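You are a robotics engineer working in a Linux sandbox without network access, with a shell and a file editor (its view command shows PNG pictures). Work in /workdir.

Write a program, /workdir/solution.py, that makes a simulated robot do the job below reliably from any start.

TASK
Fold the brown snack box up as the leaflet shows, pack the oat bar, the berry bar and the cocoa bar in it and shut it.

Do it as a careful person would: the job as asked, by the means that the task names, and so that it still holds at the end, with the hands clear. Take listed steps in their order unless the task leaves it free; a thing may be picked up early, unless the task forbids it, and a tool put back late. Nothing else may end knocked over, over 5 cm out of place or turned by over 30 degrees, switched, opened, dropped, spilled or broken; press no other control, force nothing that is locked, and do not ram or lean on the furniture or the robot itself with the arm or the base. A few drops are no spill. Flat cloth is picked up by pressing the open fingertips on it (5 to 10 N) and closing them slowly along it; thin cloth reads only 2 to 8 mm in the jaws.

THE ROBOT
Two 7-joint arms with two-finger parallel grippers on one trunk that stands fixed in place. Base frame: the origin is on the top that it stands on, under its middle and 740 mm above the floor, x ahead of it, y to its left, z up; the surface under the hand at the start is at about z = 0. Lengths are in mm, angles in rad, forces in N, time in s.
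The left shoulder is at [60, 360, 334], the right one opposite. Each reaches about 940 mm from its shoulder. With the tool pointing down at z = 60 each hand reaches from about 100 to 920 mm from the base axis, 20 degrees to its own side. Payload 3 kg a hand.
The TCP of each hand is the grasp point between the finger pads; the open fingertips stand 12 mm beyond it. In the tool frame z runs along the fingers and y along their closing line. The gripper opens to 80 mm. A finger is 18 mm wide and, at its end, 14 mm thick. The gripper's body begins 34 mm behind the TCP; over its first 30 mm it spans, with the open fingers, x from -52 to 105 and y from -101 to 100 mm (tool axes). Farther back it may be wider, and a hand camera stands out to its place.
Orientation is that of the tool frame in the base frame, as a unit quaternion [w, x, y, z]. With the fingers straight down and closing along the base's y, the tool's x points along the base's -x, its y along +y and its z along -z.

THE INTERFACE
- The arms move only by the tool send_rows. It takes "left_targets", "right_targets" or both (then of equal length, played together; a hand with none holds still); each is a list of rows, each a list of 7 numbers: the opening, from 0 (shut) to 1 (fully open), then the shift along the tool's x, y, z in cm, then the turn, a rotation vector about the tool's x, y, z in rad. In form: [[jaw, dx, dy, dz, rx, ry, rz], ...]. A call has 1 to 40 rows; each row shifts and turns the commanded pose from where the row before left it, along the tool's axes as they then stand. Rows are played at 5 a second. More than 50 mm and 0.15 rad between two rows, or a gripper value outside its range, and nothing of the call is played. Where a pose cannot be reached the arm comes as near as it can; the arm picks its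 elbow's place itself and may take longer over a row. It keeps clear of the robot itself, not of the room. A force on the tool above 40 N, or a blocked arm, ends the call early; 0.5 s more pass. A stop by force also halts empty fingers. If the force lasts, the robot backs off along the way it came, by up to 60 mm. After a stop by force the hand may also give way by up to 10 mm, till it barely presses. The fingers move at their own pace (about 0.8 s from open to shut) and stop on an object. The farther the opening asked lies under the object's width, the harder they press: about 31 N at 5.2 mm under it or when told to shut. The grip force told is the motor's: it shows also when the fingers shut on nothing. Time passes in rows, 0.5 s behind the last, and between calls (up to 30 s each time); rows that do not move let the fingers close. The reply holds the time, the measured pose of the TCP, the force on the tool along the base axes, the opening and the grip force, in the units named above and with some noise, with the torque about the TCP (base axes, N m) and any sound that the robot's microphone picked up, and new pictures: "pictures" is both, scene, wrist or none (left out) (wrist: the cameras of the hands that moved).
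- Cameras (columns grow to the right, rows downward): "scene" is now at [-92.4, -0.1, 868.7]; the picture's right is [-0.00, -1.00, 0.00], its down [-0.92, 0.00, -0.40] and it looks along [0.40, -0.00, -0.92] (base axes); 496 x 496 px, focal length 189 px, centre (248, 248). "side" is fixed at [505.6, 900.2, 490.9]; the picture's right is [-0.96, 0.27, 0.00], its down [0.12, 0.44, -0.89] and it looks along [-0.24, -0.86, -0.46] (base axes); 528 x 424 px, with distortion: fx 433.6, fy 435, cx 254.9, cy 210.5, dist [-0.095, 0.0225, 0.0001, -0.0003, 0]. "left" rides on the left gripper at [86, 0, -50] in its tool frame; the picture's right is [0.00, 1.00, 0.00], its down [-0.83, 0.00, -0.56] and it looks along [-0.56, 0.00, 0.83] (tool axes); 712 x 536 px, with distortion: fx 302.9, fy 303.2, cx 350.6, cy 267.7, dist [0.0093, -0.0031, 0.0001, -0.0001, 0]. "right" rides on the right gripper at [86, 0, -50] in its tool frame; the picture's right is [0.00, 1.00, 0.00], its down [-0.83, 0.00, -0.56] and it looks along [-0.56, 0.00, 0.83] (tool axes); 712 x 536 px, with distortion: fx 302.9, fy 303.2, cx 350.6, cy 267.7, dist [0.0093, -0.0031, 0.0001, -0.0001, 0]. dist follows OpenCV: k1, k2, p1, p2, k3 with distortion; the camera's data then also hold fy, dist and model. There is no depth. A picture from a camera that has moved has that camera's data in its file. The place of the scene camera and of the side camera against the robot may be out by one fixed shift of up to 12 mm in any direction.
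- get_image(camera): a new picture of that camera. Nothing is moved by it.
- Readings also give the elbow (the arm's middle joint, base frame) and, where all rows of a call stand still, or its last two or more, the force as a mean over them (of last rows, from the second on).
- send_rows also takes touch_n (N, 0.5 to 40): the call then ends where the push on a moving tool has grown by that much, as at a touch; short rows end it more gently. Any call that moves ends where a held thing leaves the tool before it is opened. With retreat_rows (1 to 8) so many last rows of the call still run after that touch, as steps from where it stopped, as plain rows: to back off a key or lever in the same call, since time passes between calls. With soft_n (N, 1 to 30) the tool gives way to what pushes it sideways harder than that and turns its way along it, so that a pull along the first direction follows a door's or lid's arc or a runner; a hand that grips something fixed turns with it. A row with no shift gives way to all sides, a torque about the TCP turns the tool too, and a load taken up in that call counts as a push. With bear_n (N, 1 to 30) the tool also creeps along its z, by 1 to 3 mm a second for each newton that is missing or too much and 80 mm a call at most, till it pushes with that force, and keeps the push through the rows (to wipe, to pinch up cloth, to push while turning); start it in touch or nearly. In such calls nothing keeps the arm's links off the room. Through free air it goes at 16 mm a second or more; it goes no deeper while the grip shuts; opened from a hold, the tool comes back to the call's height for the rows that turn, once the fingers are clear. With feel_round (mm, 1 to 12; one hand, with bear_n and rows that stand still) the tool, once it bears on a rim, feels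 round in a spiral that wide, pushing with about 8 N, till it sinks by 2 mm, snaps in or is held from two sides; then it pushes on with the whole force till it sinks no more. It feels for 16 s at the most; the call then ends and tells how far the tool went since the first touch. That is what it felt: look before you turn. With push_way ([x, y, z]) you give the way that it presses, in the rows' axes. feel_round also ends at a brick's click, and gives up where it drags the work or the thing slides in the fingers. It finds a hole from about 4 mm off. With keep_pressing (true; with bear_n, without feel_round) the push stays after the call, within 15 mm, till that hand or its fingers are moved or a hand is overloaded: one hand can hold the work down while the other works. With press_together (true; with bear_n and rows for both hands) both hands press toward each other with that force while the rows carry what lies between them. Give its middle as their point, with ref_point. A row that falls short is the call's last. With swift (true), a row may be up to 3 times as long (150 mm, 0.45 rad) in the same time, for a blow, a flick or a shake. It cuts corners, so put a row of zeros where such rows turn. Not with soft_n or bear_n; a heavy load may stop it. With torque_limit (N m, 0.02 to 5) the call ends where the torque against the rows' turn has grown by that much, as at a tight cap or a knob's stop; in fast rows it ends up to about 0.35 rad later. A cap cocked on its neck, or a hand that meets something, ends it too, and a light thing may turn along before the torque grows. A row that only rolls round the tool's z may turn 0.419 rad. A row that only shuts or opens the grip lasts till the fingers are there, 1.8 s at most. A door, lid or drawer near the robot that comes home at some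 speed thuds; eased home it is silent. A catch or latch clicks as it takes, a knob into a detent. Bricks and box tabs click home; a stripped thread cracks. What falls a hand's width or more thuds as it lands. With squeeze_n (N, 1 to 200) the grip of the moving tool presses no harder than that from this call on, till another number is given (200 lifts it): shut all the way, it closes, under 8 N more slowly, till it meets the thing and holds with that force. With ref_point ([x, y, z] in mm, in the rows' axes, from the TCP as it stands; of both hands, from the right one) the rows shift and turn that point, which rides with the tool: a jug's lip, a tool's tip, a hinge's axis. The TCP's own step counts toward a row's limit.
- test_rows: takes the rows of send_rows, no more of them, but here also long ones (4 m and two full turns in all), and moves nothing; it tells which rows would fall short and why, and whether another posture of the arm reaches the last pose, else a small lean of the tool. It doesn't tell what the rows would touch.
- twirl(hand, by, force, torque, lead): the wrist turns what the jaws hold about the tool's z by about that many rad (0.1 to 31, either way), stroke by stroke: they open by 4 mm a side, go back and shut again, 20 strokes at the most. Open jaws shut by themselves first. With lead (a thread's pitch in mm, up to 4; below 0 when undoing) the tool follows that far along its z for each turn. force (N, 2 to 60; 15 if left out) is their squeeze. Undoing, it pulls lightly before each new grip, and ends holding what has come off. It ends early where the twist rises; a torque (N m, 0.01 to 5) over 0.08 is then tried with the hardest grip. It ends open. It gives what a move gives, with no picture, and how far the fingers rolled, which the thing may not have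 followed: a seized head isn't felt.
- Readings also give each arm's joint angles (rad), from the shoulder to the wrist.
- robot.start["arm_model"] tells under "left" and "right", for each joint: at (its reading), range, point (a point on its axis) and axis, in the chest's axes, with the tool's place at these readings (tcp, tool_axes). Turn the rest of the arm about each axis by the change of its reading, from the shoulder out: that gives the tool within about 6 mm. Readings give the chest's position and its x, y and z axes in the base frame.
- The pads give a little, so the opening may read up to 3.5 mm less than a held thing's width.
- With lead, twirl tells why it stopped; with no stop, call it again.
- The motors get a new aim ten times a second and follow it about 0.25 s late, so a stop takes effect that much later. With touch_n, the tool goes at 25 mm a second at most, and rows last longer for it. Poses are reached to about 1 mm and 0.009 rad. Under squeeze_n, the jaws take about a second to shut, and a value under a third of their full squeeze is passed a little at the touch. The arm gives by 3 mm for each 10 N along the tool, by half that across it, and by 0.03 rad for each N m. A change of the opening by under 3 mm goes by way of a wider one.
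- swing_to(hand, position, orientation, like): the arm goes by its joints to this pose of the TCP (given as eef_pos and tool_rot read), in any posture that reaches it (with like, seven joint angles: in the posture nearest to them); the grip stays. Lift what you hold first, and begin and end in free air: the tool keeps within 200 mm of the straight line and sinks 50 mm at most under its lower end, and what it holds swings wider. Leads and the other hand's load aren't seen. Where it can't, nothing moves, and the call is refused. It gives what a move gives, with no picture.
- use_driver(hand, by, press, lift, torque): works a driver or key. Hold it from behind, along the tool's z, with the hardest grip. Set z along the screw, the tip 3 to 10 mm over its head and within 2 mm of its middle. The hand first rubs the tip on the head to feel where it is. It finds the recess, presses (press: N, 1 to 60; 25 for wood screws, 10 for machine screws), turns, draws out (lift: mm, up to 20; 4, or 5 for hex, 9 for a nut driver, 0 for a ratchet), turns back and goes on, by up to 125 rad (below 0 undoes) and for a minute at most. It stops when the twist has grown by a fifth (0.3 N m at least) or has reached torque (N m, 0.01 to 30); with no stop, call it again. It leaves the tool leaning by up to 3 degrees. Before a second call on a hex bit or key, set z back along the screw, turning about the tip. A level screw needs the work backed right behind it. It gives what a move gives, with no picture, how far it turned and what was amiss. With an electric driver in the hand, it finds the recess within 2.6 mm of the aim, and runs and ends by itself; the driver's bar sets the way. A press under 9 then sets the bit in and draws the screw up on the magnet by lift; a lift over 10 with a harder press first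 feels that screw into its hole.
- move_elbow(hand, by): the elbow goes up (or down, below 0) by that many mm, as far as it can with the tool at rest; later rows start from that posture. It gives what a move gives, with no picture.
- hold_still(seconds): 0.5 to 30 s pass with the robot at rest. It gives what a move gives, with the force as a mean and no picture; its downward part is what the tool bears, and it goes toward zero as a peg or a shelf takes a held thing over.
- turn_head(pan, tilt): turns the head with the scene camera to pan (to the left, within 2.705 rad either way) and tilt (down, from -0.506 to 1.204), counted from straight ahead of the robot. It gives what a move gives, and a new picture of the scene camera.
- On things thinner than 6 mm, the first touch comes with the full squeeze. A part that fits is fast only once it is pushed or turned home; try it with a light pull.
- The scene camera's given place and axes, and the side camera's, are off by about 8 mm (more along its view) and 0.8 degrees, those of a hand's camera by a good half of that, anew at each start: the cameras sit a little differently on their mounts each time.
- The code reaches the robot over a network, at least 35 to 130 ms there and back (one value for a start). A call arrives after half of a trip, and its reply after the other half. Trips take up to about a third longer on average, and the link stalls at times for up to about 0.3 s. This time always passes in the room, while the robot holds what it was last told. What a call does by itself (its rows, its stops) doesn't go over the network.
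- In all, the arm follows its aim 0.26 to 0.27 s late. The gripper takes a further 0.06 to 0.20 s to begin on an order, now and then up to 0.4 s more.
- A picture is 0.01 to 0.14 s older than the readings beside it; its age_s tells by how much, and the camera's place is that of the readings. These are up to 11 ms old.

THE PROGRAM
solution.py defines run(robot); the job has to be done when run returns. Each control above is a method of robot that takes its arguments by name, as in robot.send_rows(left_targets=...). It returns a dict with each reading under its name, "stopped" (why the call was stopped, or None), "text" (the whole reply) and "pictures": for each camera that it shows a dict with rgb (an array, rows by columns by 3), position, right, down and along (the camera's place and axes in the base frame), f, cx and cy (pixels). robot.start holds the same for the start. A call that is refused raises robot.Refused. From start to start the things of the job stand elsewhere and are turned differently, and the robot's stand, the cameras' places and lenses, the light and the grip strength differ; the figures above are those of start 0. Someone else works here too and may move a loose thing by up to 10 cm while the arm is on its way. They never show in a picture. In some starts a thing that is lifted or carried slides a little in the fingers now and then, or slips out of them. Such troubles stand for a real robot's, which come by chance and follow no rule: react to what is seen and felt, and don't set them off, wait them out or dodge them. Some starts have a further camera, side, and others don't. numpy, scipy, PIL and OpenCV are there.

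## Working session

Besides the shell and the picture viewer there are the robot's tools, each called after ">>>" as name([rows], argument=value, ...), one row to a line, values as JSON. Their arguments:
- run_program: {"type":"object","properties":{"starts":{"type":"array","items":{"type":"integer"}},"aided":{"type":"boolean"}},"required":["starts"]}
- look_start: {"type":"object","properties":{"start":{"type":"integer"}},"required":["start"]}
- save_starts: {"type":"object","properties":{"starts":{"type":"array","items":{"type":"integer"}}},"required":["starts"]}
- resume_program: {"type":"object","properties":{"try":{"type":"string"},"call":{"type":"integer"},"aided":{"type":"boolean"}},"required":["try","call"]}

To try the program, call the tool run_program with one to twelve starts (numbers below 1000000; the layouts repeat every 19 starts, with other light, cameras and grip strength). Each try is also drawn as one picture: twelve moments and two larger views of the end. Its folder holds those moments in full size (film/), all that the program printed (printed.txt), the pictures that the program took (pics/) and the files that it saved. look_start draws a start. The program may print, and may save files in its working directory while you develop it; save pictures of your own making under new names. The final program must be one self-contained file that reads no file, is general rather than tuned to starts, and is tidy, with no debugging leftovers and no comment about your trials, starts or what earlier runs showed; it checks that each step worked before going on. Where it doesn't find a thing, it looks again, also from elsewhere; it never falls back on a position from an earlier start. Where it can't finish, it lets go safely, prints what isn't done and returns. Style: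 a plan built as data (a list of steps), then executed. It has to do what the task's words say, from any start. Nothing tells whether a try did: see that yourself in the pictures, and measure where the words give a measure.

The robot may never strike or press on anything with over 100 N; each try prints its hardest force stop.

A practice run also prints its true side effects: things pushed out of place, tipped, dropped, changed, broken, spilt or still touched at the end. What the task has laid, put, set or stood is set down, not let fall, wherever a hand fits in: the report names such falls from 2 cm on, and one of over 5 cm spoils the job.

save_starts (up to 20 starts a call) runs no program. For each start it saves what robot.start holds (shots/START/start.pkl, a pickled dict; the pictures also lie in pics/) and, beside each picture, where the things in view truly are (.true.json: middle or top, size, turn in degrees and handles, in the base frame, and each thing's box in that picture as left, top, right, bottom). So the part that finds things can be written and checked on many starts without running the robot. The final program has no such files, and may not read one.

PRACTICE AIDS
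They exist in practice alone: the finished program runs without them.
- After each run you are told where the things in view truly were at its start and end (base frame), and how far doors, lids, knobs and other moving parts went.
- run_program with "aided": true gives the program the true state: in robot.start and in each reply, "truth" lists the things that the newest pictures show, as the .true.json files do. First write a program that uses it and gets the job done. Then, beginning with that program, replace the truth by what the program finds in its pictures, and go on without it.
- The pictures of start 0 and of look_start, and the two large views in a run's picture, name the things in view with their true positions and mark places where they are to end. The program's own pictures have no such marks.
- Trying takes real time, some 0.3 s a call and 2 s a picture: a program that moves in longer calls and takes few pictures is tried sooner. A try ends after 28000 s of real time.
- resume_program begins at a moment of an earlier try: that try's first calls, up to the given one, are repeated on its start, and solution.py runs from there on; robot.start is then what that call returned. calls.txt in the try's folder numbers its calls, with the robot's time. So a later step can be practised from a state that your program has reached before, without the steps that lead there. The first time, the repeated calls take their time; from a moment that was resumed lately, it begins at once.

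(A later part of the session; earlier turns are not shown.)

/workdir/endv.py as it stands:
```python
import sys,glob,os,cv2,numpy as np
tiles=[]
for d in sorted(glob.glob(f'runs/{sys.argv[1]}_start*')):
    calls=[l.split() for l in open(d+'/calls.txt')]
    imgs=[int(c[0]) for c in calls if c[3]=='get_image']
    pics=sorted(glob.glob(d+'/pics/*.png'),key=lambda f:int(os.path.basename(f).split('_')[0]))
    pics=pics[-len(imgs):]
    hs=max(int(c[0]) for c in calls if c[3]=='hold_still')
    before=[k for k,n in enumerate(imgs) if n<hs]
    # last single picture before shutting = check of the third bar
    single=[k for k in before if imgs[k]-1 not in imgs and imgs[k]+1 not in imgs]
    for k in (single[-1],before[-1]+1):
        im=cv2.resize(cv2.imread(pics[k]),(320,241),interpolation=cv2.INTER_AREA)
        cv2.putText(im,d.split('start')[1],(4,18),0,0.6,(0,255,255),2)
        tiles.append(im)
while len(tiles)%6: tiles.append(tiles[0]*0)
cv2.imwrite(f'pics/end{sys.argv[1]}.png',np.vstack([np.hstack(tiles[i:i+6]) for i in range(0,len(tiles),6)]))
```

View /workdir/pics/m.png

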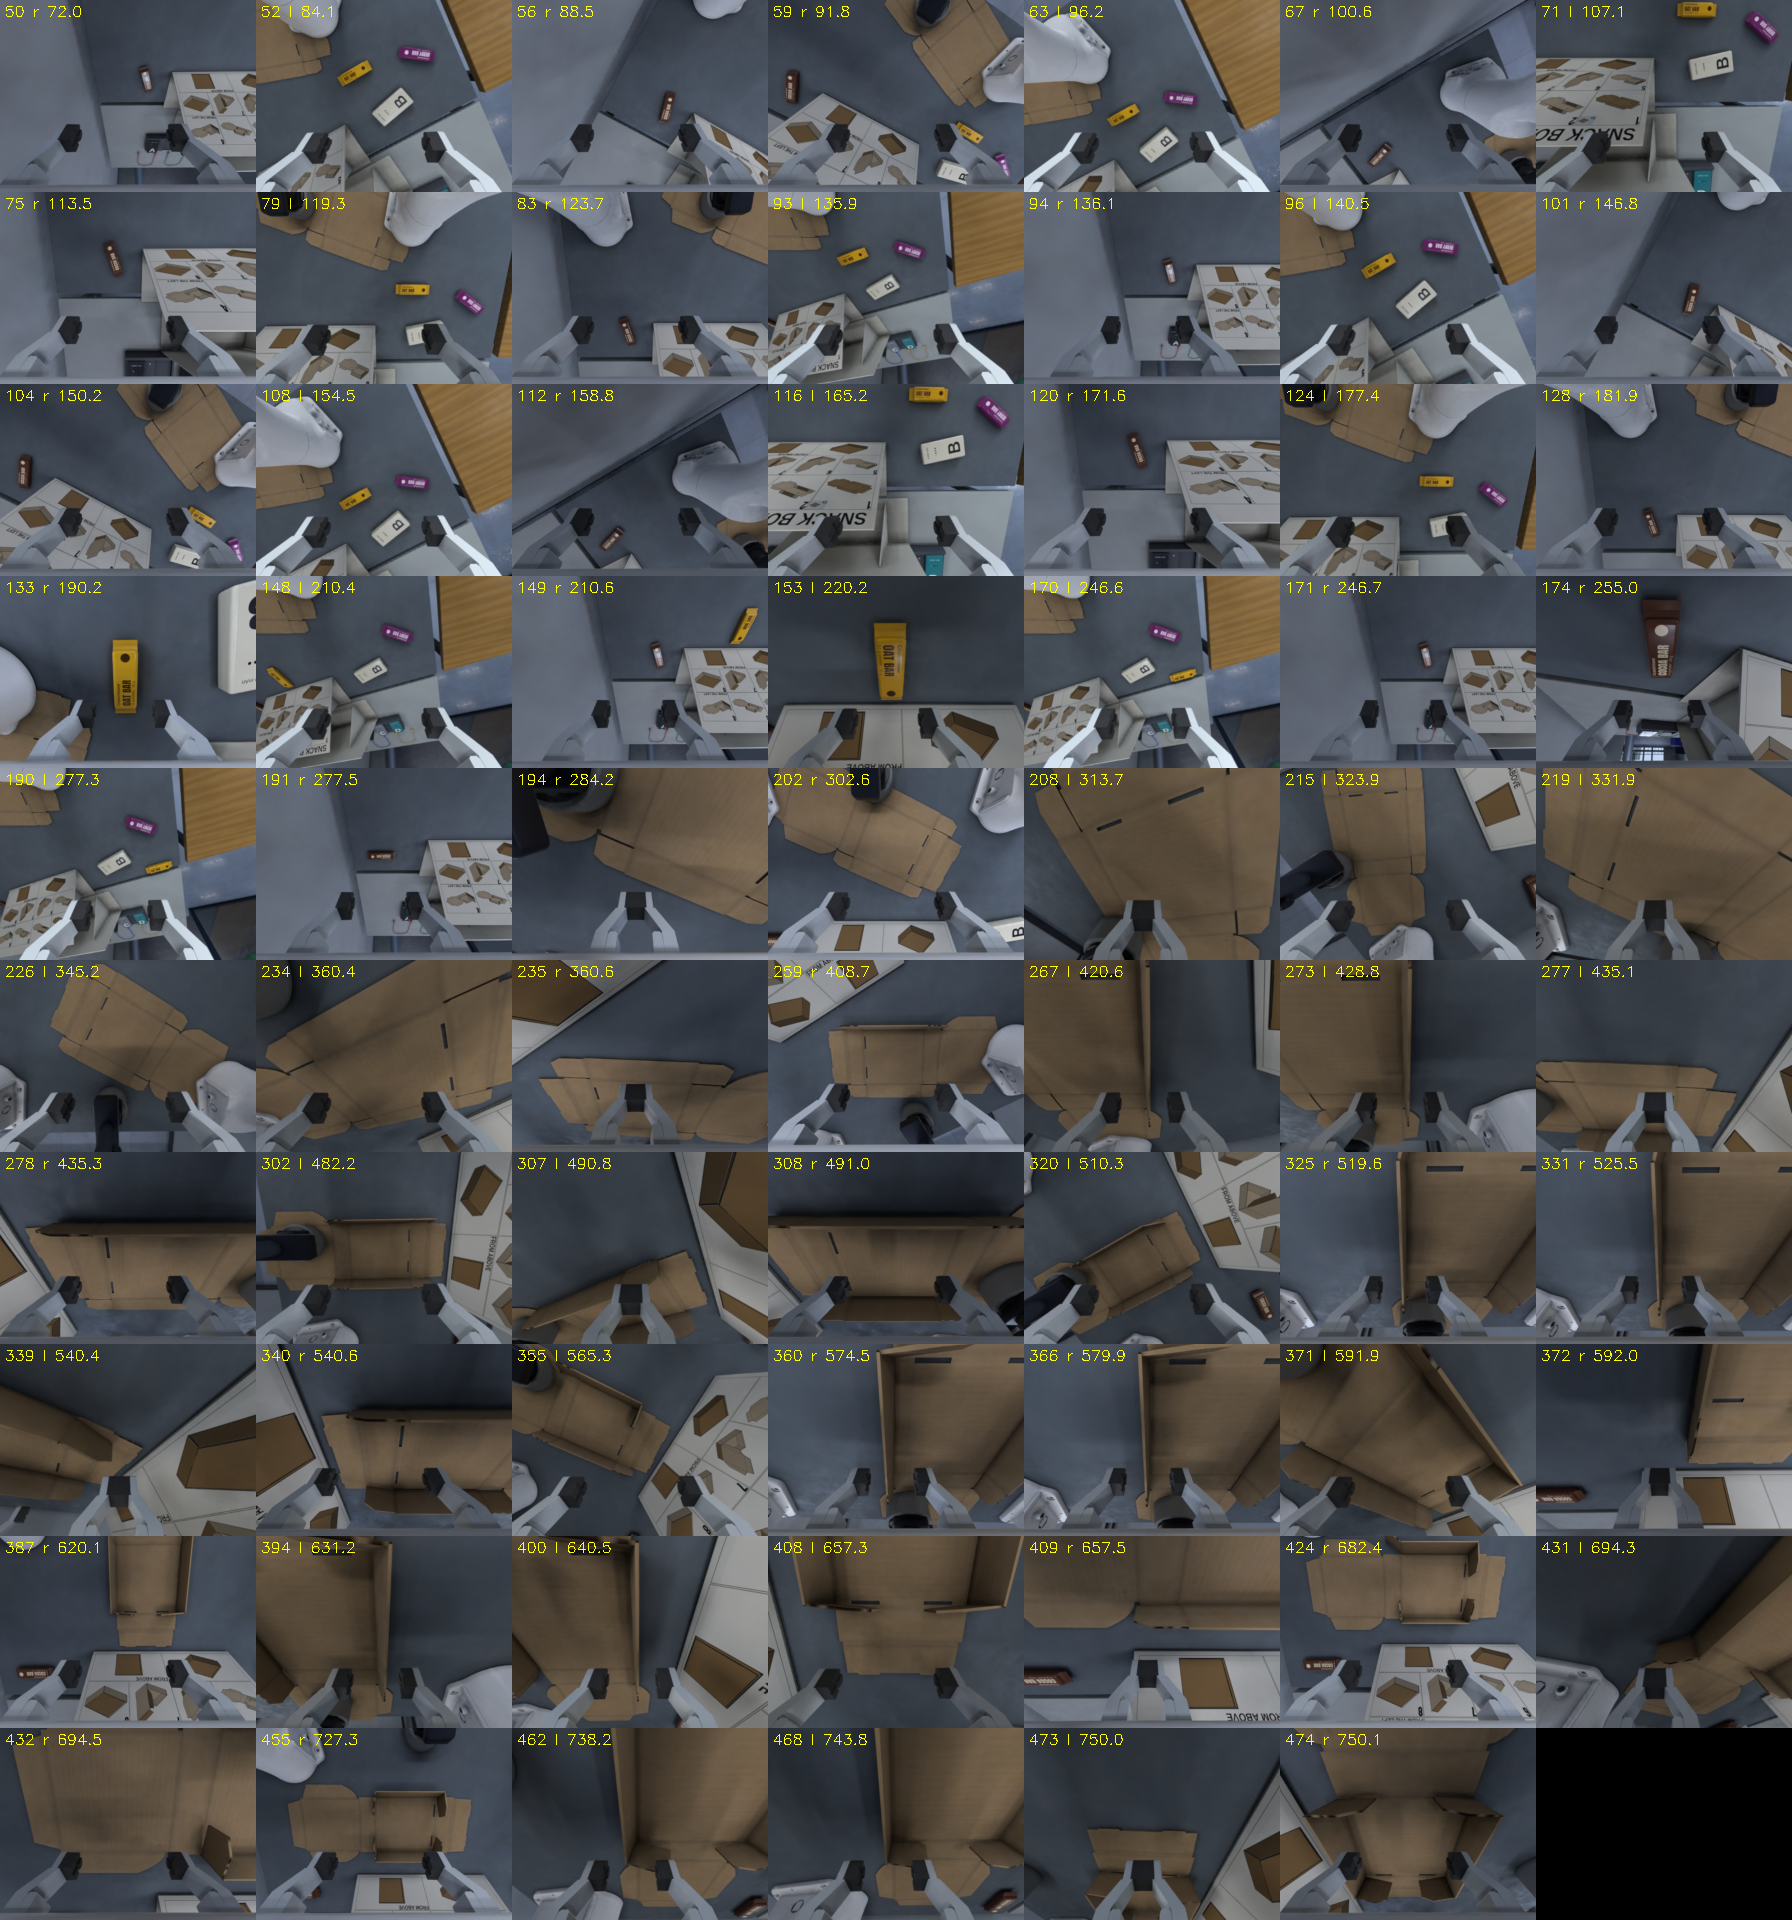

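>>> run_program(starts=[133,134,135,136,137,138,144,146,147,148,149,151], aided=false)

```text
start 133: the program ran to its end; ended at 1153 s after 774 calls; force stops 1, the hardest at 40 N; side effects: none; picture: runs/115_start133/film.png
truly, at the start (base frame, mm): brown snack box middle [191.0, -192.0, 2.0], turned 169.0 degrees; oat bar middle [277.0, 389.0, 10.0], turned 148.0 degrees; brown snack box inside top [191.0, -194.0, 3.0], turned 169.0 degrees; berry bar middle [452.0, 433.0, 10.0], turned 47.0 degrees; cocoa bar middle [421.0, -520.0, 10.0], turned -11.0 degrees; leaflet middle [461.0, -100.0, 133.0], turned -82.0 degrees; brown snack box left side middle [299.0, -214.0, 2.0], turned to 0.0 degrees (shut 90.0, open 0.0); charging chart middle [761.0, -50.0, 133.0], turned 90.0 degrees; brown snack box left back ear middle [277.0, -326.0, 2.0], turned to 0.0 degrees (shut 90.0, open 0.0); battery pack middle [500.0, 270.0, 13.0], turned -168.0 degrees; brown snack box left front ear middle [322.0, -98.0, 2.0], turned to -0.0 degrees (shut 90.0, open 0.0); brown snack box left lid wing middle [245.0, -436.0, 2.0], turned to 0.0 degrees (shut 90.0, open 0.0); brown snack box back wall middle [169.0, -305.0, 2.0], turned to -0.0 degrees (shut 90.0, open 0.0); brown snack box front wall middle [214.0, -79.0, 2.0], turned to -0.0 degrees (shut 90.0, open 0.0); brown snack box wall top middle [219.0, -53.0, 2.0], turned to -0.0 degrees (shut 90.0, open 0.0); brown snack box inner wall middle [224.0, -27.0, 2.0], turned to 0.0 degrees (shut 90.0, open 0.0)
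truly, at the end (base frame, mm): brown snack box middle [231.0, 42.0, 2.0], turned -180.0 degrees; oat bar middle [230.0, -23.0, 13.0], turned 180.0 degrees; brown snack box inside top [231.0, 40.0, 3.0], turned -180.0 degrees; berry bar middle [234.0, 16.0, 13.0], turned 0.0 degrees; cocoa bar middle [231.0, 76.0, 13.0], turned 1.0 degrees; leaflet middle [466.0, -102.0, 133.0], turned -82.0 degrees
truly, parts that move: brown snack box left side turns from 90 (shut) to 0 (open) degrees: 0 at the start, 0 to 138 on the way, 89.8 at the end; brown snack box left back ear turns from 90 (shut) to 0 (open) degrees: 0 at the start, -7.2 to 156.7 on the way, 89.4 at the end; brown snack box left front ear turns from 90 (shut) to 0 (open) degrees: -0 at the start, -7.2 to 153.9 on the way, 89.6 at the end; brown snack box left lid wing turns from 90 (shut) to 0 (open) degrees: 0 at the start, 0 to 161.4 on the way, 95.3 at the end; brown snack box back wall turns from 90 (shut) to 0 (open) degrees: -0 at the start, -0.3 to 90.5 on the way, 87.2 at the end; brown snack box front wall turns from 90 (shut) to 0 (open) degrees: -0 at the start, -0 to 90.6 on the way, 89.4 at the end; brown snack box wall top turns from 90 (shut) to 0 (open) degrees: -0 at the start, -0.4 to 97.8 on the way, 86.9 at the end; brown snack box inner wall turns from 90 (shut) to 0 (open) degrees: 0 at the start, 0 to 108 on the way, 92.2 at the end

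start 134: the program ran to its end; ended at 1306 s after 764 calls; force stops 0; side effects: none; picture: runs/115_start134/film.png
truly, at the start (base frame, mm): brown snack box middle [40.0, 192.0, 2.0], turned -179.0 degrees; oat bar middle [264.0, 520.0, 10.0], turned 141.0 degrees; brown snack box inside top [40.0, 191.0, 3.0], turned -179.0 degrees; berry bar middle [388.0, 612.0, 10.0], turned 80.0 degrees; cocoa bar middle [271.0, -205.0, 10.0], turned 15.0 degrees; charging chart middle [711.0, 100.0, 133.0], turned 90.0 degrees; battery pack middle [450.0, 420.0, 13.0], turned -168.0 degrees; leaflet middle [402.0, 109.0, 133.0], turned -86.0 degrees; brown snack box left front ear middle [148.0, 312.0, 2.0], turned to -0.0 degrees (shut 90.0, open 0.0); brown snack box left side middle [150.0, 195.0, 2.0], turned to 0.0 degrees (shut 90.0, open 0.0)
truly, at the end (base frame, mm): brown snack box middle [184.0, 43.0, 2.0], turned -179.0 degrees; oat bar middle [182.0, -22.0, 13.0], turned 1.0 degrees; brown snack box inside top [184.0, 41.0, 3.0], turned -179.0 degrees; berry bar middle [184.0, 18.0, 13.0], turned 1.0 degrees; battery pack middle [450.0, 420.0, 13.0], turned -168.0 degrees
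truly, parts that move: brown snack box left front ear turns from 90 (shut) to 0 (open) degrees: -0 at the start, -12.1 to 168.6 on the way, 89.6 at the end; brown snack box left side turns from 90 (shut) to 0 (open) degrees: 0 at the start, 0 to 140.3 on the way, 89.1 at the end; brown snack box left back ear turns from 90 (shut) to 0 (open) degrees: 0 at the start, -12.1 to 155.7 on the way, 89.4 at the end; brown snack box left lid wing turns from 90 (shut) to 0 (open) degrees: 0 at the start, -0.1 to 158.6 on the way, 93.8 at the end; brown snack box back wall turns from 90 (shut) to 0 (open) degrees: -0 at the start, -0.3 to 90.5 on the way, 87.3 at the end; brown snack box lid turns from 90 (shut) to 0 (open) degrees: 0 at the start, -1.9 to 91.9 on the way, 91.9 at the end; brown snack box lid flap turns from 90 (shut) to 0 (open) degrees: 0 at the start, 0 to 109.4 on the way, 87.5 at the end; brown snack box right lid wing turns from 90 (shut) to 0 (open) degrees: 0 at the start, 0 to 155.1 on the way, 91.9 at the end

start 135: the program ran to its end; ended at 1232 s after 755 calls; force stops 1, the hardest at 40 N; side effects: none; picture: runs/115_start135/film.png
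truly, at the start (base frame, mm): brown snack box middle [191.0, -168.0, 2.0], turned 161.0 degrees; oat bar middle [339.0, 349.0, 10.0], turned -95.0 degrees; brown snack box inside top [190.0, -169.0, 3.0], turned 161.0 degrees; berry bar middle [497.0, 340.0, 10.0], turned 172.0 degrees; cocoa bar middle [483.0, -441.0, 10.0], turned -13.0 degrees; leaflet middle [477.0, -139.0, 133.0], turned -93.0 degrees; battery pack middle [500.0, 170.0, 13.0], turned -168.0 degrees; brown snack box left side middle [295.0, -203.0, 2.0], turned to 0.0 degrees (shut 90.0, open 0.0); brown snack box left back ear middle [258.0, -312.0, 2.0], turned to 0.0 degrees (shut 90.0, open 0.0); brown snack box left front ear middle [333.0, -92.0, 2.0], turned to -0.0 degrees (shut 90.0, open 0.0); charging chart middle [761.0, -150.0, 133.0], turned 90.0 degrees; brown snack box left lid wing middle [212.0, -416.0, 2.0], turned to 0.0 degrees (shut 90.0, open 0.0); brown snack box back wall middle [154.0, -277.0, 2.0], turned to -0.0 degrees (shut 90.0, open 0.0); brown snack box front wall middle [228.0, -58.0, 2.0], turned to -0.0 degrees (shut 90.0, open 0.0); brown snack box wall top middle [236.0, -33.0, 2.0], turned to -0.0 degrees (shut 90.0, open 0.0); brown snack box inner wall middle [245.0, -8.0, 2.0], turned to 0.0 degrees (shut 90.0, open 0.0)
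truly, at the end (base frame, mm): brown snack box middle [268.0, 43.0, 2.0], turned -180.0 degrees; oat bar middle [268.0, -22.0, 13.0], turned -180.0 degrees; brown snack box inside top [268.0, 41.0, 3.0], turned -180.0 degrees; berry bar middle [266.0, 15.0, 13.0], turned 180.0 degrees; cocoa bar middle [273.0, 75.0, 13.0], turned 0.0 degrees; leaflet middle [480.0, -142.0, 133.0], turned -93.0 degrees
truly, parts that move: brown snack box left side turns from 90 (shut) to 0 (open) degrees: 0 at the start, 0 to 140.4 on the way, 89.8 at the end; brown snack box left back ear turns from 90 (shut) to 0 (open) degrees: 0 at the start, -12.4 to 155.7 on the way, 89.4 at the end; brown snack box left front ear turns from 90 (shut) to 0 (open) degrees: -0 at the start, -12.4 to 157.3 on the way, 89.6 at the end; brown snack box left lid wing turns from 90 (shut) to 0 (open) degrees: 0 at the start, 0 to 157.7 on the way, 93.2 at the end; brown snack box back wall turns from 90 (shut) to 0 (open) degrees: -0 at the start, -0.4 to 90.5 on the way, 87.3 at the end; brown snack box front wall turns from 90 (shut) to 0 (open) degrees: -0 at the start, -0 to 90.6 on the way, 89.4 at the end; brown snack box wall top turns from 90 (shut) to 0 (open) degrees: -0 at the start, -0.2 to 97.3 on the way, 85 at the end; brown snack box inner wall turns from 90 (shut) to 0 (open) degrees: 0 at the start, 0 to 106 on the way, 94.1 at the end

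start 136: the program ran to its end; ended at 1247 s after 757 calls; force stops 1, the hardest at 40 N; side effects: none; picture: runs/115_start136/film.png
truly, at the start (base frame, mm): brown snack box middle [163.0, 128.0, 2.0], turned 167.0 degrees; oat bar middle [401.0, 259.0, 10.0], turned -98.0 degrees; brown snack box inside top [163.0, 126.0, 3.0], turned 167.0 degrees; berry bar middle [277.0, 475.0, 10.0], turned -148.0 degrees; cocoa bar middle [487.0, -386.0, 10.0], turned -80.0 degrees; leaflet middle [473.0, -60.0, 133.0], turned -96.0 degrees; battery pack middle [500.0, 370.0, 13.0], turned -168.0 degrees; charging chart middle [761.0, 50.0, 133.0], turned 90.0 degrees; brown snack box left front ear middle [296.0, 218.0, 2.0], turned to -0.0 degrees (shut 90.0, open 0.0)
truly, at the end (base frame, mm): brown snack box middle [250.0, 44.0, 2.0], turned 179.0 degrees; oat bar middle [251.0, -21.0, 13.0], turned -1.0 degrees; brown snack box inside top [250.0, 42.0, 3.0], turned 179.0 degrees; berry bar middle [247.0, 17.0, 13.0], turned -1.0 degrees; cocoa bar middle [248.0, 78.0, 13.0], turned -1.0 degrees; leaflet middle [473.0, -62.0, 133.0], turned -96.0 degrees
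truly, parts that move: brown snack box left front ear turns from 90 (shut) to 0 (open) degrees: -0 at the start, -10.1 to 168 on the way, 89.6 at the end; brown snack box left back ear turns from 90 (shut) to 0 (open) degrees: 0 at the start, -10.1 to 156.4 on the way, 89.4 at the end; brown snack box left side turns from 90 (shut) to 0 (open) degrees: 0 at the start, 0 to 139.4 on the way, 89.2 at the end; brown snack box left lid wing turns from 90 (shut) to 0 (open) degrees: 0 at the start, 0 to 157.9 on the way, 93.3 at the end; brown snack box inner wall turns from 90 (shut) to 0 (open) degrees: 0 at the start, -1.1 to 103.9 on the way, 92.9 at the end; brown snack box wall top turns from 90 (shut) to 0 (open) degrees: -0 at the start, -0.3 to 97.7 on the way, 86.2 at the end; brown snack box front wall turns from 90 (shut) to 0 (open) degrees: -0 at the start, -0 to 90.6 on the way, 89.4 at the end; brown snack box right front ear turns from 90 (shut) to 0 (open) degrees: -0 at the start, -9.8 to 150.9 on the way, 89.6 at the end

start 137: the program ran to its end; ended at 1154 s after 705 calls; force stops 0; side effects: none; picture: runs/115_start137/film.png
truly, at the start (base frame, mm): brown snack box middle [197.0, -119.0, 2.0], turned 143.0 degrees; oat bar middle [551.0, 444.0, 10.0], turned 60.0 degrees; brown snack box inside top [195.0, -120.0, 3.0], turned 143.0 degrees; berry bar middle [327.0, 366.0, 10.0], turned -175.0 degrees; cocoa bar middle [438.0, -478.0, 10.0], turned 58.0 degrees; leaflet middle [500.0, -62.0, 133.0], turned -91.0 degrees; battery pack middle [500.0, 270.0, 13.0], turned -168.0 degrees; brown snack box left side middle [284.0, -185.0, 2.0], turned to 0.0 degrees (shut 90.0, open 0.0); brown snack box left front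 ear middle [355.0, -91.0, 2.0], turned to -0.0 degrees (shut 90.0, open 0.0); brown snack box left back ear middle [215.0, -277.0, 2.0], turned to 0.0 degrees (shut 90.0, open 0.0); brown snack box front wall middle [266.0, -27.0, 2.0], turned to -0.0 degrees (shut 90.0, open 0.0); charging chart middle [761.0, -50.0, 133.0], turned 90.0 degrees; brown snack box wall top middle [282.0, -5.0, 2.0], turned to -0.0 degrees (shut 90.0, open 0.0); brown snack box inner wall middle [298.0, 16.0, 2.0], turned to 0.0 degrees (shut 90.0, open 0.0); brown snack box left lid wing middle [139.0, -361.0, 2.0], turned to 0.0 degrees (shut 90.0, open 0.0); brown snack box back wall middle [127.0, -211.0, 2.0], turned to -0.0 degrees (shut 90.0, open 0.0)
truly, at the end (base frame, mm): brown snack box middle [299.0, 38.0, 2.0], turned -180.0 degrees; oat bar middle [299.0, -26.0, 13.0], turned 0.0 degrees; brown snack box inside top [299.0, 37.0, 3.0], turned -180.0 degrees; berry bar middle [298.0, 13.0, 13.0], turned -179.0 degrees
truly, parts that move: brown snack box left side turns from 90 (shut) to 0 (open) degrees: 0 at the start, 0 to 139.3 on the way, 89.2 at the end; brown snack box left front ear turns from 90 (shut) to 0 (open) degrees: -0 at the start, -10 to 167.8 on the way, 89.6 at the end; brown snack box left back ear turns from 90 (shut) to 0 (open) degrees: 0 at the start, -10 to 156.2 on the way, 89.4 at the end; brown snack box front wall turns from 90 (shut) to 0 (open) degrees: -0 at the start, -0 to 90.6 on the way, 89.4 at the end; brown snack box wall top turns from 90 (shut) to 0 (open) degrees: -0 at the start, -0.6 to 97.2 on the way, 84.4 at the end; brown snack box inner wall turns from 90 (shut) to 0 (open) degrees: 0 at the start, -1.6 to 107.8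 on the way, 94.7 at the end; brown snack box left lid wing turns from 90 (shut) to 0 (open) degrees: 0 at the start, 0 to 160.3 on the way, 94.6 at the end; brown snack box back wall turns from 90 (shut) to 0 (open) degrees: -0 at the start, -0.5 to 90.5 on the way, 87.3 at the end

start 138: the program ran to its end; ended at 1211 s after 747 calls; force stops 1, the hardest at 40 N; side effects: none; picture: runs/115_start138/film.png
truly, at the start (base frame, mm): brown snack box middle [106.0, -195.0, 2.0], turned -174.0 degrees; oat bar middle [311.0, -134.0, 10.0], turned -123.0 degrees; brown snack box inside top [106.0, -197.0, 3.0], turned -174.0 degrees; berry bar middle [266.0, 200.0, 10.0], turned -150.0 degrees; cocoa bar middle [534.0, -467.0, 10.0], turned 150.0 degrees; leaflet middle [484.0, -136.0, 133.0], turned -88.0 degrees; brown snack box left lid wing middle [228.0, -413.0, 2.0], turned to 0.0 degrees (shut 90.0, open 0.0); charging chart middle [761.0, -150.0, 133.0], turned 90.0 degrees; brown snack box left back ear middle [227.0, -299.0, 2.0], turned to 0.0 degrees (shut 90.0, open 0.0); brown snack box lid flap middle [138.0, -525.0, 2.0], turned to 0.0 degrees (shut 90.0, open 0.0); brown snack box lid middle [128.0, -420.0, 2.0], turned to 0.0 degrees (shut 90.0, open 0.0); battery pack middle [500.0, 170.0, 13.0], turned -168.0 degrees; brown snack box back wall middle [117.0, -310.0, 2.0], turned to -0.0 degrees (shut 90.0, open 0.0); brown snack box left side middle [216.0, -185.0, 2.0], turned to 0.0 degrees (shut 90.0, open 0.0); brown snack box right lid wing middle [29.0, -432.0, 2.0], turned to 0.0 degrees (shut 90.0, open 0.0)
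truly, at the end (base frame, mm): brown snack box middle [277.0, 40.0, 2.0], turned 180.0 degrees; oat bar middle [278.0, -23.0, 13.0], turned -1.0 degrees; brown snack box inside top [277.0, 38.0, 3.0], turned 180.0 degrees; berry bar middle [277.0, 14.0, 13.0], turned 180.0 degrees; cocoa bar middle [278.0, 74.0, 13.0], turned 180.0 degrees; leaflet middle [483.0, -134.0, 133.0], turned -88.0 degrees
truly, parts that move: brown snack box left lid wing turns from 90 (shut) to 0 (open) degrees: 0 at the start, 0 to 159.8 on the way, 94.2 at the end; brown snack box left back ear turns from 90 (shut) to 0 (open) degrees: 0 at the start, -12.7 to 156.7 on the way, 89.4 at the end; brown snack box lid flap turns from 90 (shut) to 0 (open) degrees: 0 at the start, 0 to 107.4 on the way, 86.4 at the end; brown snack box lid turns from 90 (shut) to 0 (open) degrees: 0 at the start, -1.9 to 93.3 on the way, 93.3 at the end; brown snack box back wall turns from 90 (shut) to 0 (open) degrees: -0 at the start, -0.3 to 90.5 on the way, 87.4 at the end; brown snack box left side turns from 90 (shut) to 0 (open) degrees: 0 at the start, 0 to 140.6 on the way, 89.8 at the end; brown snack box right lid wing turns from 90 (shut) to 0 (open) degrees: 0 at the start, 0 to 152.7 on the way, 90.1 at the end; brown snack box left front ear turns from 90 (shut) to 0 (open) degrees: -0 at the start, -12.7 to 156.4 on the way, 89.6 at the end

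start 144: the program ran to its end; ended at 1122 s after 705 calls; force stops 0; side effects: none; picture: runs/115_start144/film.png
truly, at the start (base frame, mm): brown snack box middle [141.0, 140.0, 2.0], turned 174.0 degrees; oat bar middle [505.0, 546.0, 10.0], turned 57.0 degrees; brown snack box inside top [141.0, 139.0, 3.0], turned 174.0 degrees; berry bar middle [324.0, 508.0, 10.0], turned -12.0 degrees; cocoa bar middle [488.0, -316.0, 10.0], turned -10.0 degrees; charging chart middle [761.0, 50.0, 133.0], turned 90.0 degrees; leaflet middle [478.0, 29.0, 133.0], turned -81.0 degrees; battery pack middle [500.0, 370.0, 13.0], turned -168.0 degrees; brown snack box inner wall middle [159.0, 308.0, 2.0], turned to 0.0 degrees (shut 90.0, open 0.0); brown snack box left front ear middle [263.0, 245.0, 2.0], turned to -0.0 degrees (shut 90.0, open 0.0); brown snack box wall top middle [157.0, 282.0, 2.0], turned to -0.0 degrees (shut 90.0, open 0.0); brown snack box front wall middle [154.0, 255.0, 2.0], turned to -0.0 degrees (shut 90.0, open 0.0)
truly, at the end (base frame, mm): brown snack box middle [248.0, 41.0, 2.0], turned -180.0 degrees; oat bar middle [248.0, -22.0, 13.0], turned 1.0 degrees; brown snack box inside top [248.0, 40.0, 3.0], turned -180.0 degrees; berry bar middle [246.0, 14.0, 13.0], turned -179.0 degrees; cocoa bar middle [248.0, 76.0, 13.0], turned 0.0 degrees
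truly, parts that move: brown snack box inner wall turns from 90 (shut) to 0 (open) degrees: 0 at the start, 0 to 110.4 on the way, 94.1 at the end; brown snack box left front ear turns from 90 (shut) to 0 (open) degrees: -0 at the start, -11.7 to 163.9 on the way, 89.6 at the end; brown snack box wall top turns from 90 (shut) to 0 (open) degrees: -0 at the start, -0.3 to 97.3 on the way, 85 at the end; brown snack box front wall turns from 90 (shut) to 0 (open) degrees: -0 at the start, -0 to 90.6 on the way, 89.4 at the end; brown snack box left back ear turns from 90 (shut) to 0 (open) degrees: 0 at the start, -11.7 to 156.6 on the way, 89.4 at the end; brown snack box left side turns from 90 (shut) to 0 (open) degrees: 0 at the start, 0 to 140.1 on the way, 89.4 at the end; brown snack box left lid wing turns from 90 (shut) to 0 (open) degrees: 0 at the start, 0 to 154.7 on the way, 91.3 at the end; brown snack box back wall turns from 90 (shut) to 0 (open) degrees: -0 at the start, -0.1 to 90.5 on the way, 87.4 at the end

start 146: the program ran to its end; ended at 1187 s after 704 calls; force stops 1, the hardest at 40 N; side effects: none; picture: runs/115_start146/film.png
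truly, at the start (base frame, mm): brown snack box middle [48.0, -175.0, 2.0], turned 160.0 degrees; oat bar middle [361.0, 394.0, 10.0], turned 178.0 degrees; brown snack box inside top [47.0, -176.0, 3.0], turned 160.0 degrees; berry bar middle [344.0, 257.0, 10.0], turned 106.0 degrees; cocoa bar middle [467.0, -472.0, 10.0], turned -109.0 degrees; charging chart middle [711.0, -100.0, 133.0], turned 90.0 degrees; battery pack middle [450.0, 220.0, 13.0], turned -168.0 degrees; leaflet middle [383.0, -141.0, 133.0], turned -97.0 degrees; battery pack middle [910.0, 100.0, 28.0], turned 90.0 degrees; battery pack middle [910.0, 210.0, 28.0], turned 90.0 degrees
truly, at the end (base frame, mm): brown snack box middle [158.0, 45.0, 2.0], turned -179.0 degrees; oat bar middle [162.0, -18.0, 13.0], turned -179.0 degrees; brown snack box inside top [158.0, 43.0, 3.0], turned -179.0 degrees; berry bar middle [158.0, 19.0, 13.0], turned 1.0 degrees; cocoa bar middle [159.0, 79.0, 13.0], turned 1.0 degrees; leaflet middle [381.0, -147.0, 133.0], turned -96.0 degrees
truly, parts that move: brown snack box left back ear turns from 90 (shut) to 0 (open) degrees: 0 at the start, -10.8 to 156.5 on the way, 89.4 at the end; brown snack box left side turns from 90 (shut) to 0 (open) degrees: 0 at the start, 0 to 139.7 on the way, 89.2 at the end; brown snack box left front ear turns from 90 (shut) to 0 (open) degrees: -0 at the start, -10.8 to 155.9 on the way, 89.6 at the end; brown snack box wall top turns from 90 (shut) to 0 (open) degrees: -0 at the start, -0.3 to 97.3 on the way, 85.8 at the end; brown snack box inner wall turns from 90 (shut) to 0 (open) degrees: 0 at the start, -0.1 to 108.1 on the way, 93.3 at the end; brown snack box front wall turns from 90 (shut) to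 0 (open) degrees: -0 at the start, -0.2 to 90.6 on the way, 89.4 at the end; brown snack box back wall turns from 90 (shut) to 0 (open) degrees: -0 at the start, -0.1 to 90.5 on the way, 87.3 at the end; brown snack box right front ear turns from 90 (shut) to 0 (open) degrees: -0 at the start, -11.6 to 156 on the way, 89.6 at the end

start 147: the program ran to its end; ended at 1192 s after 739 calls; force stops 1, the hardest at 40 N; side effects: none; picture: runs/115_start147/film.png
truly, at the start (base frame, mm): brown snack box middle [56.0, 173.0, 2.0], turned 179.0 degrees; oat bar middle [236.0, 418.0, 10.0], turned 35.0 degrees; brown snack box inside top [56.0, 171.0, 3.0], turned 179.0 degrees; berry bar middle [380.0, 563.0, 10.0], turned -178.0 degrees; cocoa bar middle [337.0, -258.0, 10.0], turned -166.0 degrees; charging chart middle [711.0, 100.0, 133.0], turned 90.0 degrees; leaflet middle [434.0, 100.0, 133.0], turned -92.0 degrees; battery pack middle [450.0, 420.0, 13.0], turned -168.0 degrees; brown snack box left front ear middle [169.0, 288.0, 2.0], turned to -0.0 degrees (shut 90.0, open 0.0); brown snack box inner wall middle [60.0, 342.0, 2.0], turned to 0.0 degrees (shut 90.0, open 0.0)
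truly, at the end (base frame, mm): brown snack box middle [223.0, 41.0, 2.0], turned -180.0 degrees; oat bar middle [222.0, -21.0, 13.0], turned 0.0 degrees; brown snack box inside top [223.0, 40.0, 3.0], turned -180.0 degrees; berry bar middle [223.0, 16.0, 13.0], turned -180.0 degrees; battery pack middle [450.0, 420.0, 13.0], turned -168.0 degrees
truly, parts that move: brown snack box left front ear turns from 90 (shut) to 0 (open) degrees: -0 at the start, -13.6 to 160.3 on the way, 89.6 at the end; brown snack box inner wall turns from 90 (shut) to 0 (open) degrees: 0 at the start, 0 to 107.4 on the way, 92.1 at the end; brown snack box left back ear turns from 90 (shut) to 0 (open) degrees: 0 at the start, -13.5 to 156.8 on the way, 89.4 at the end; brown snack box left side turns from 90 (shut) to 0 (open) degrees: 0 at the start, 0 to 141 on the way, 89.2 at the end; brown snack box left lid wing turns from 90 (shut) to 0 (open) degrees: 0 at the start, -0.1 to 160.9 on the way, 95.1 at the end; brown snack box back wall turns from 90 (shut) to 0 (open) degrees: -0 at the start, -0.2 to 90.5 on the way, 87.3 at the end; brown snack box lid turns from 90 (shut) to 0 (open) degrees: 0 at the start, -1.9 to 92.8 on the way, 92.8 at the end; brown snack box lid flap turns from 90 (shut) to 0 (open) degrees: 0 at the start, 0 to 107.2 on the way, 86.8 at the end

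start 148: the program ran to its end; ended at 1210 s after 748 calls; force stops 2, the hardest at 40 N; side effects: none; picture: runs/115_start148/film.png
truly, at the start (base frame, mm): brown snack box middle [100.0, 163.0, 2.0], turned -172.0 degrees; oat bar middle [273.0, 382.0, 10.0], turned 169.0 degrees; brown snack box inside top [100.0, 161.0, 3.0], turned -172.0 degrees; berry bar middle [458.0, 561.0, 10.0], turned 162.0 degrees; cocoa bar middle [313.0, -249.0, 10.0], turned 32.0 degrees; charging chart middle [711.0, 100.0, 133.0], turned 90.0 degrees; leaflet middle [430.0, 77.0, 133.0], turned -93.0 degrees; battery pack middle [450.0, 420.0, 13.0], turned -168.0 degrees; brown snack box left front ear middle [192.0, 294.0, 2.0], turned to -0.0 degrees (shut 90.0, open 0.0)
truly, at the end (base frame, mm): brown snack box middle [218.0, 41.0, 2.0], turned 180.0 degrees; oat bar middle [218.0, -22.0, 13.0], turned 180.0 degrees; brown snack box inside top [218.0, 40.0, 3.0], turned 180.0 degrees; berry bar middle [218.0, 16.0, 13.0], turned 0.0 degrees; battery pack middle [450.0, 420.0, 13.0], turned -168.0 degrees
truly, parts that move: brown snack box left front ear turns from 90 (shut) to 0 (open) degrees: -0 at the start, -12.4 to 156.6 on the way, 89.6 at the end; brown snack box left back ear turns from 90 (shut) to 0 (open) degrees: 0 at the start, -12.4 to 155.7 on the way, 89.4 at the end; brown snack box left lid wing turns from 90 (shut) to 0 (open) degrees: 0 at the start, 0 to 158.6 on the way, 93.5 at the end; brown snack box left side turns from 90 (shut) to 0 (open) degrees: 0 at the start, 0 to 140.5 on the way, 89.2 at the end; brown snack box back wall turns from 90 (shut) to 0 (open) degrees: -0 at the start, -0.1 to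 90.5 on the way, 87.3 at the end; brown snack box lid turns from 90 (shut) to 0 (open) degrees: 0 at the start, -1.9 to 92.5 on the way, 92.5 at the end; brown snack box front wall turns from 90 (shut) to 0 (open) degrees: -0 at the start, -0 to 90.6 on the way, 89.4 at the end; brown snack box wall top turns from 90 (shut) to 0 (open) degrees: -0 at the start, -0.3 to 97.7 on the way, 85.8 at the end

start 149: the program ran to its end; ended at 1265 s after 821 calls; force stops 0; side effects: none; picture: runs/115_start149/film.png
truly, at the start (base frame, mm): brown snack box middle [43.0, 179.0, 2.0], turned 160.0 degrees; oat bar middle [280.0, 367.0, 10.0], turned 89.0 degrees; brown snack box inside top [43.0, 178.0, 3.0], turned 160.0 degrees; berry bar middle [332.0, 580.0, 10.0], turned -128.0 degrees; cocoa bar middle [455.0, -291.0, 10.0], turned -162.0 degrees; charging chart middle [711.0, 100.0, 133.0], turned 90.0 degrees; leaflet middle [366.0, 21.0, 133.0], turned -87.0 degrees; battery pack middle [450.0, 420.0, 13.0], turned -168.0 degrees
truly, at the end (base frame, mm): brown snack box middle [153.0, 40.0, 2.0], turned -179.0 degrees; oat bar middle [154.0, -25.0, 13.0], turned 1.0 degrees; brown snack box inside top [153.0, 38.0, 3.0], turned -179.0 degrees; berry bar middle [151.0, 13.0, 13.0], turned -179.0 degrees; cocoa bar middle [152.0, 75.0, 13.0], turned -179.0 degrees; battery pack middle [450.0, 420.0, 13.0], turned -168.0 degrees
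truly, parts that move: brown snack box left side turns from 90 (shut) to 0 (open) degrees: 0 at the start, -0.1 to 139.6 on the way, 89.2 at the end; brown snack box left back ear turns from 90 (shut) to 0 (open) degrees: 0 at the start, -10.5 to 156.5 on the way, 89.4 at the end; brown snack box left front ear turns from 90 (shut) to 0 (open) degrees: -0 at the start, -10.6 to 164 on the way, 89.6 at the end; brown snack box left lid wing turns from 90 (shut) to 0 (open) degrees: 0 at the start, 0 to 159 on the way, 93.8 at the end; brown snack box back wall turns from 90 (shut) to 0 (open) degrees: -0 at the start, -0.7 to 90.5 on the way, 87.3 at the end; brown snack box front wall turns from 90 (shut) to 0 (open) degrees: -0 at the start, -0 to 90.6 on the way, 89.4 at the end; brown snack box right side turns from 90 (shut) to 0 (open) degrees: 0 at the start, 0 to 139.6 on the way, 89.6 at the end; brown snack box right back ear turns from 90 (shut) to 0 (open) degrees: 0 at the start, -41.3 to 155.6 on the way, 89.4 at the end

start 151: the program ran to its end; ended at 1129 s after 704 calls; force stops 1, the hardest at 40 N; side effects: none; picture: runs/115_start151/film.png
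truly, at the start (base frame, mm): brown snack box middle [229.0, -226.0, 2.0], turned -170.0 degrees; oat bar middle [322.0, 287.0, 10.0], turned -15.0 degrees; brown snack box inside top [230.0, -227.0, 3.0], turned -170.0 degrees; berry bar middle [162.0, 143.0, 10.0], turned -146.0 degrees; cocoa bar middle [504.0, -467.0, 10.0], turned -179.0 degrees; brown snack box left lid wing middle [368.0, -433.0, 2.0], turned to 0.0 degrees (shut 90.0, open 0.0); battery pack middle [500.0, 170.0, 13.0], turned -168.0 degrees; brown snack box lid flap middle [287.0, -551.0, 2.0], turned to 0.0 degrees (shut 90.0, open 0.0); brown snack box left back ear middle [358.0, -320.0, 2.0], turned to 0.0 degrees (shut 90.0, open 0.0); brown snack box lid middle [268.0, -448.0, 2.0], turned to 0.0 degrees (shut 90.0, open 0.0); charging chart middle [761.0, -150.0, 133.0], turned 90.0 degrees; leaflet middle [514.0, -160.0, 133.0], turned -90.0 degrees; brown snack box back wall middle [249.0, -339.0, 2.0], turned to -0.0 degrees (shut 90.0, open 0.0); battery pack middle [960.0, 50.0, 28.0], turned 90.0 degrees; battery pack middle [960.0, 160.0, 28.0], turned 90.0 degrees; brown snack box right lid wing middle [170.0, -468.0, 2.0], turned to 0.0 degrees (shut 90.0, open 0.0)
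truly, at the end (base frame, mm): brown snack box middle [315.0, 45.0, 2.0], turned -180.0 degrees; oat bar middle [313.0, -21.0, 13.0], turned 0.0 degrees; brown snack box inside top [315.0, 43.0, 3.0], turned -180.0 degrees; berry bar middle [316.0, 18.0, 13.0], turned 180.0 degrees; leaflet middle [514.0, -160.0, 133.0], turned -90.0 degrees
truly, parts that move: brown snack box left lid wing turns from 90 (shut) to 0 (open) degrees: 0 at the start, 0 to 157.3 on the way, 92.9 at the end; brown snack box lid flap turns from 90 (shut) to 0 (open) degrees: 0 at the start, 0 to 106.7 on the way, 86.3 at the end; brown snack box left back ear turns from 90 (shut) to 0 (open) degrees: 0 at the start, -12.9 to 156.8 on the way, 89.4 at the end; brown snack box lid turns from 90 (shut) to 0 (open) degrees: 0 at the start, -1.9 to 93.3 on the way, 93.3 at the end; brown snack box back wall turns from 90 (shut) to 0 (open) degrees: -0 at the start, -0.1 to 90.5 on the way, 87.4 at the end; brown snack box right lid wing turns from 90 (shut) to 0 (open) degrees: 0 at the start, 0 to 155.4 on the way, 91.7 at the end; brown snack box left side turns from 90 (shut) to 0 (open) degrees: 0 at the start, 0 to 140.7 on the way, 89.5 at the end; brown snack box right back ear turns from 90 (shut) to 0 (open) degrees: 0 at the start, -43.3 to 155.9 on the way, 89.4 at the end
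```

```bash
cd /workdir; for d in runs/115_start*; do echo "== $d: printed: [$(cat $d/printed.txt 2>/dev/null)]"; done; python endv.py 115
```

```text
== runs/115_start133: printed: []
== runs/115_start134: printed: []
== runs/115_start135: printed: []
== runs/115_start136: printed: []
== runs/115_start137: printed: []
== runs/115_start138: printed: []
== runs/115_start144: printed: []
== runs/115_start146: printed: []
== runs/115_start147: printed: []
== runs/115_start148: printed: []
== runs/115_start149: printed: []
== runs/115_start151: printed: []
```

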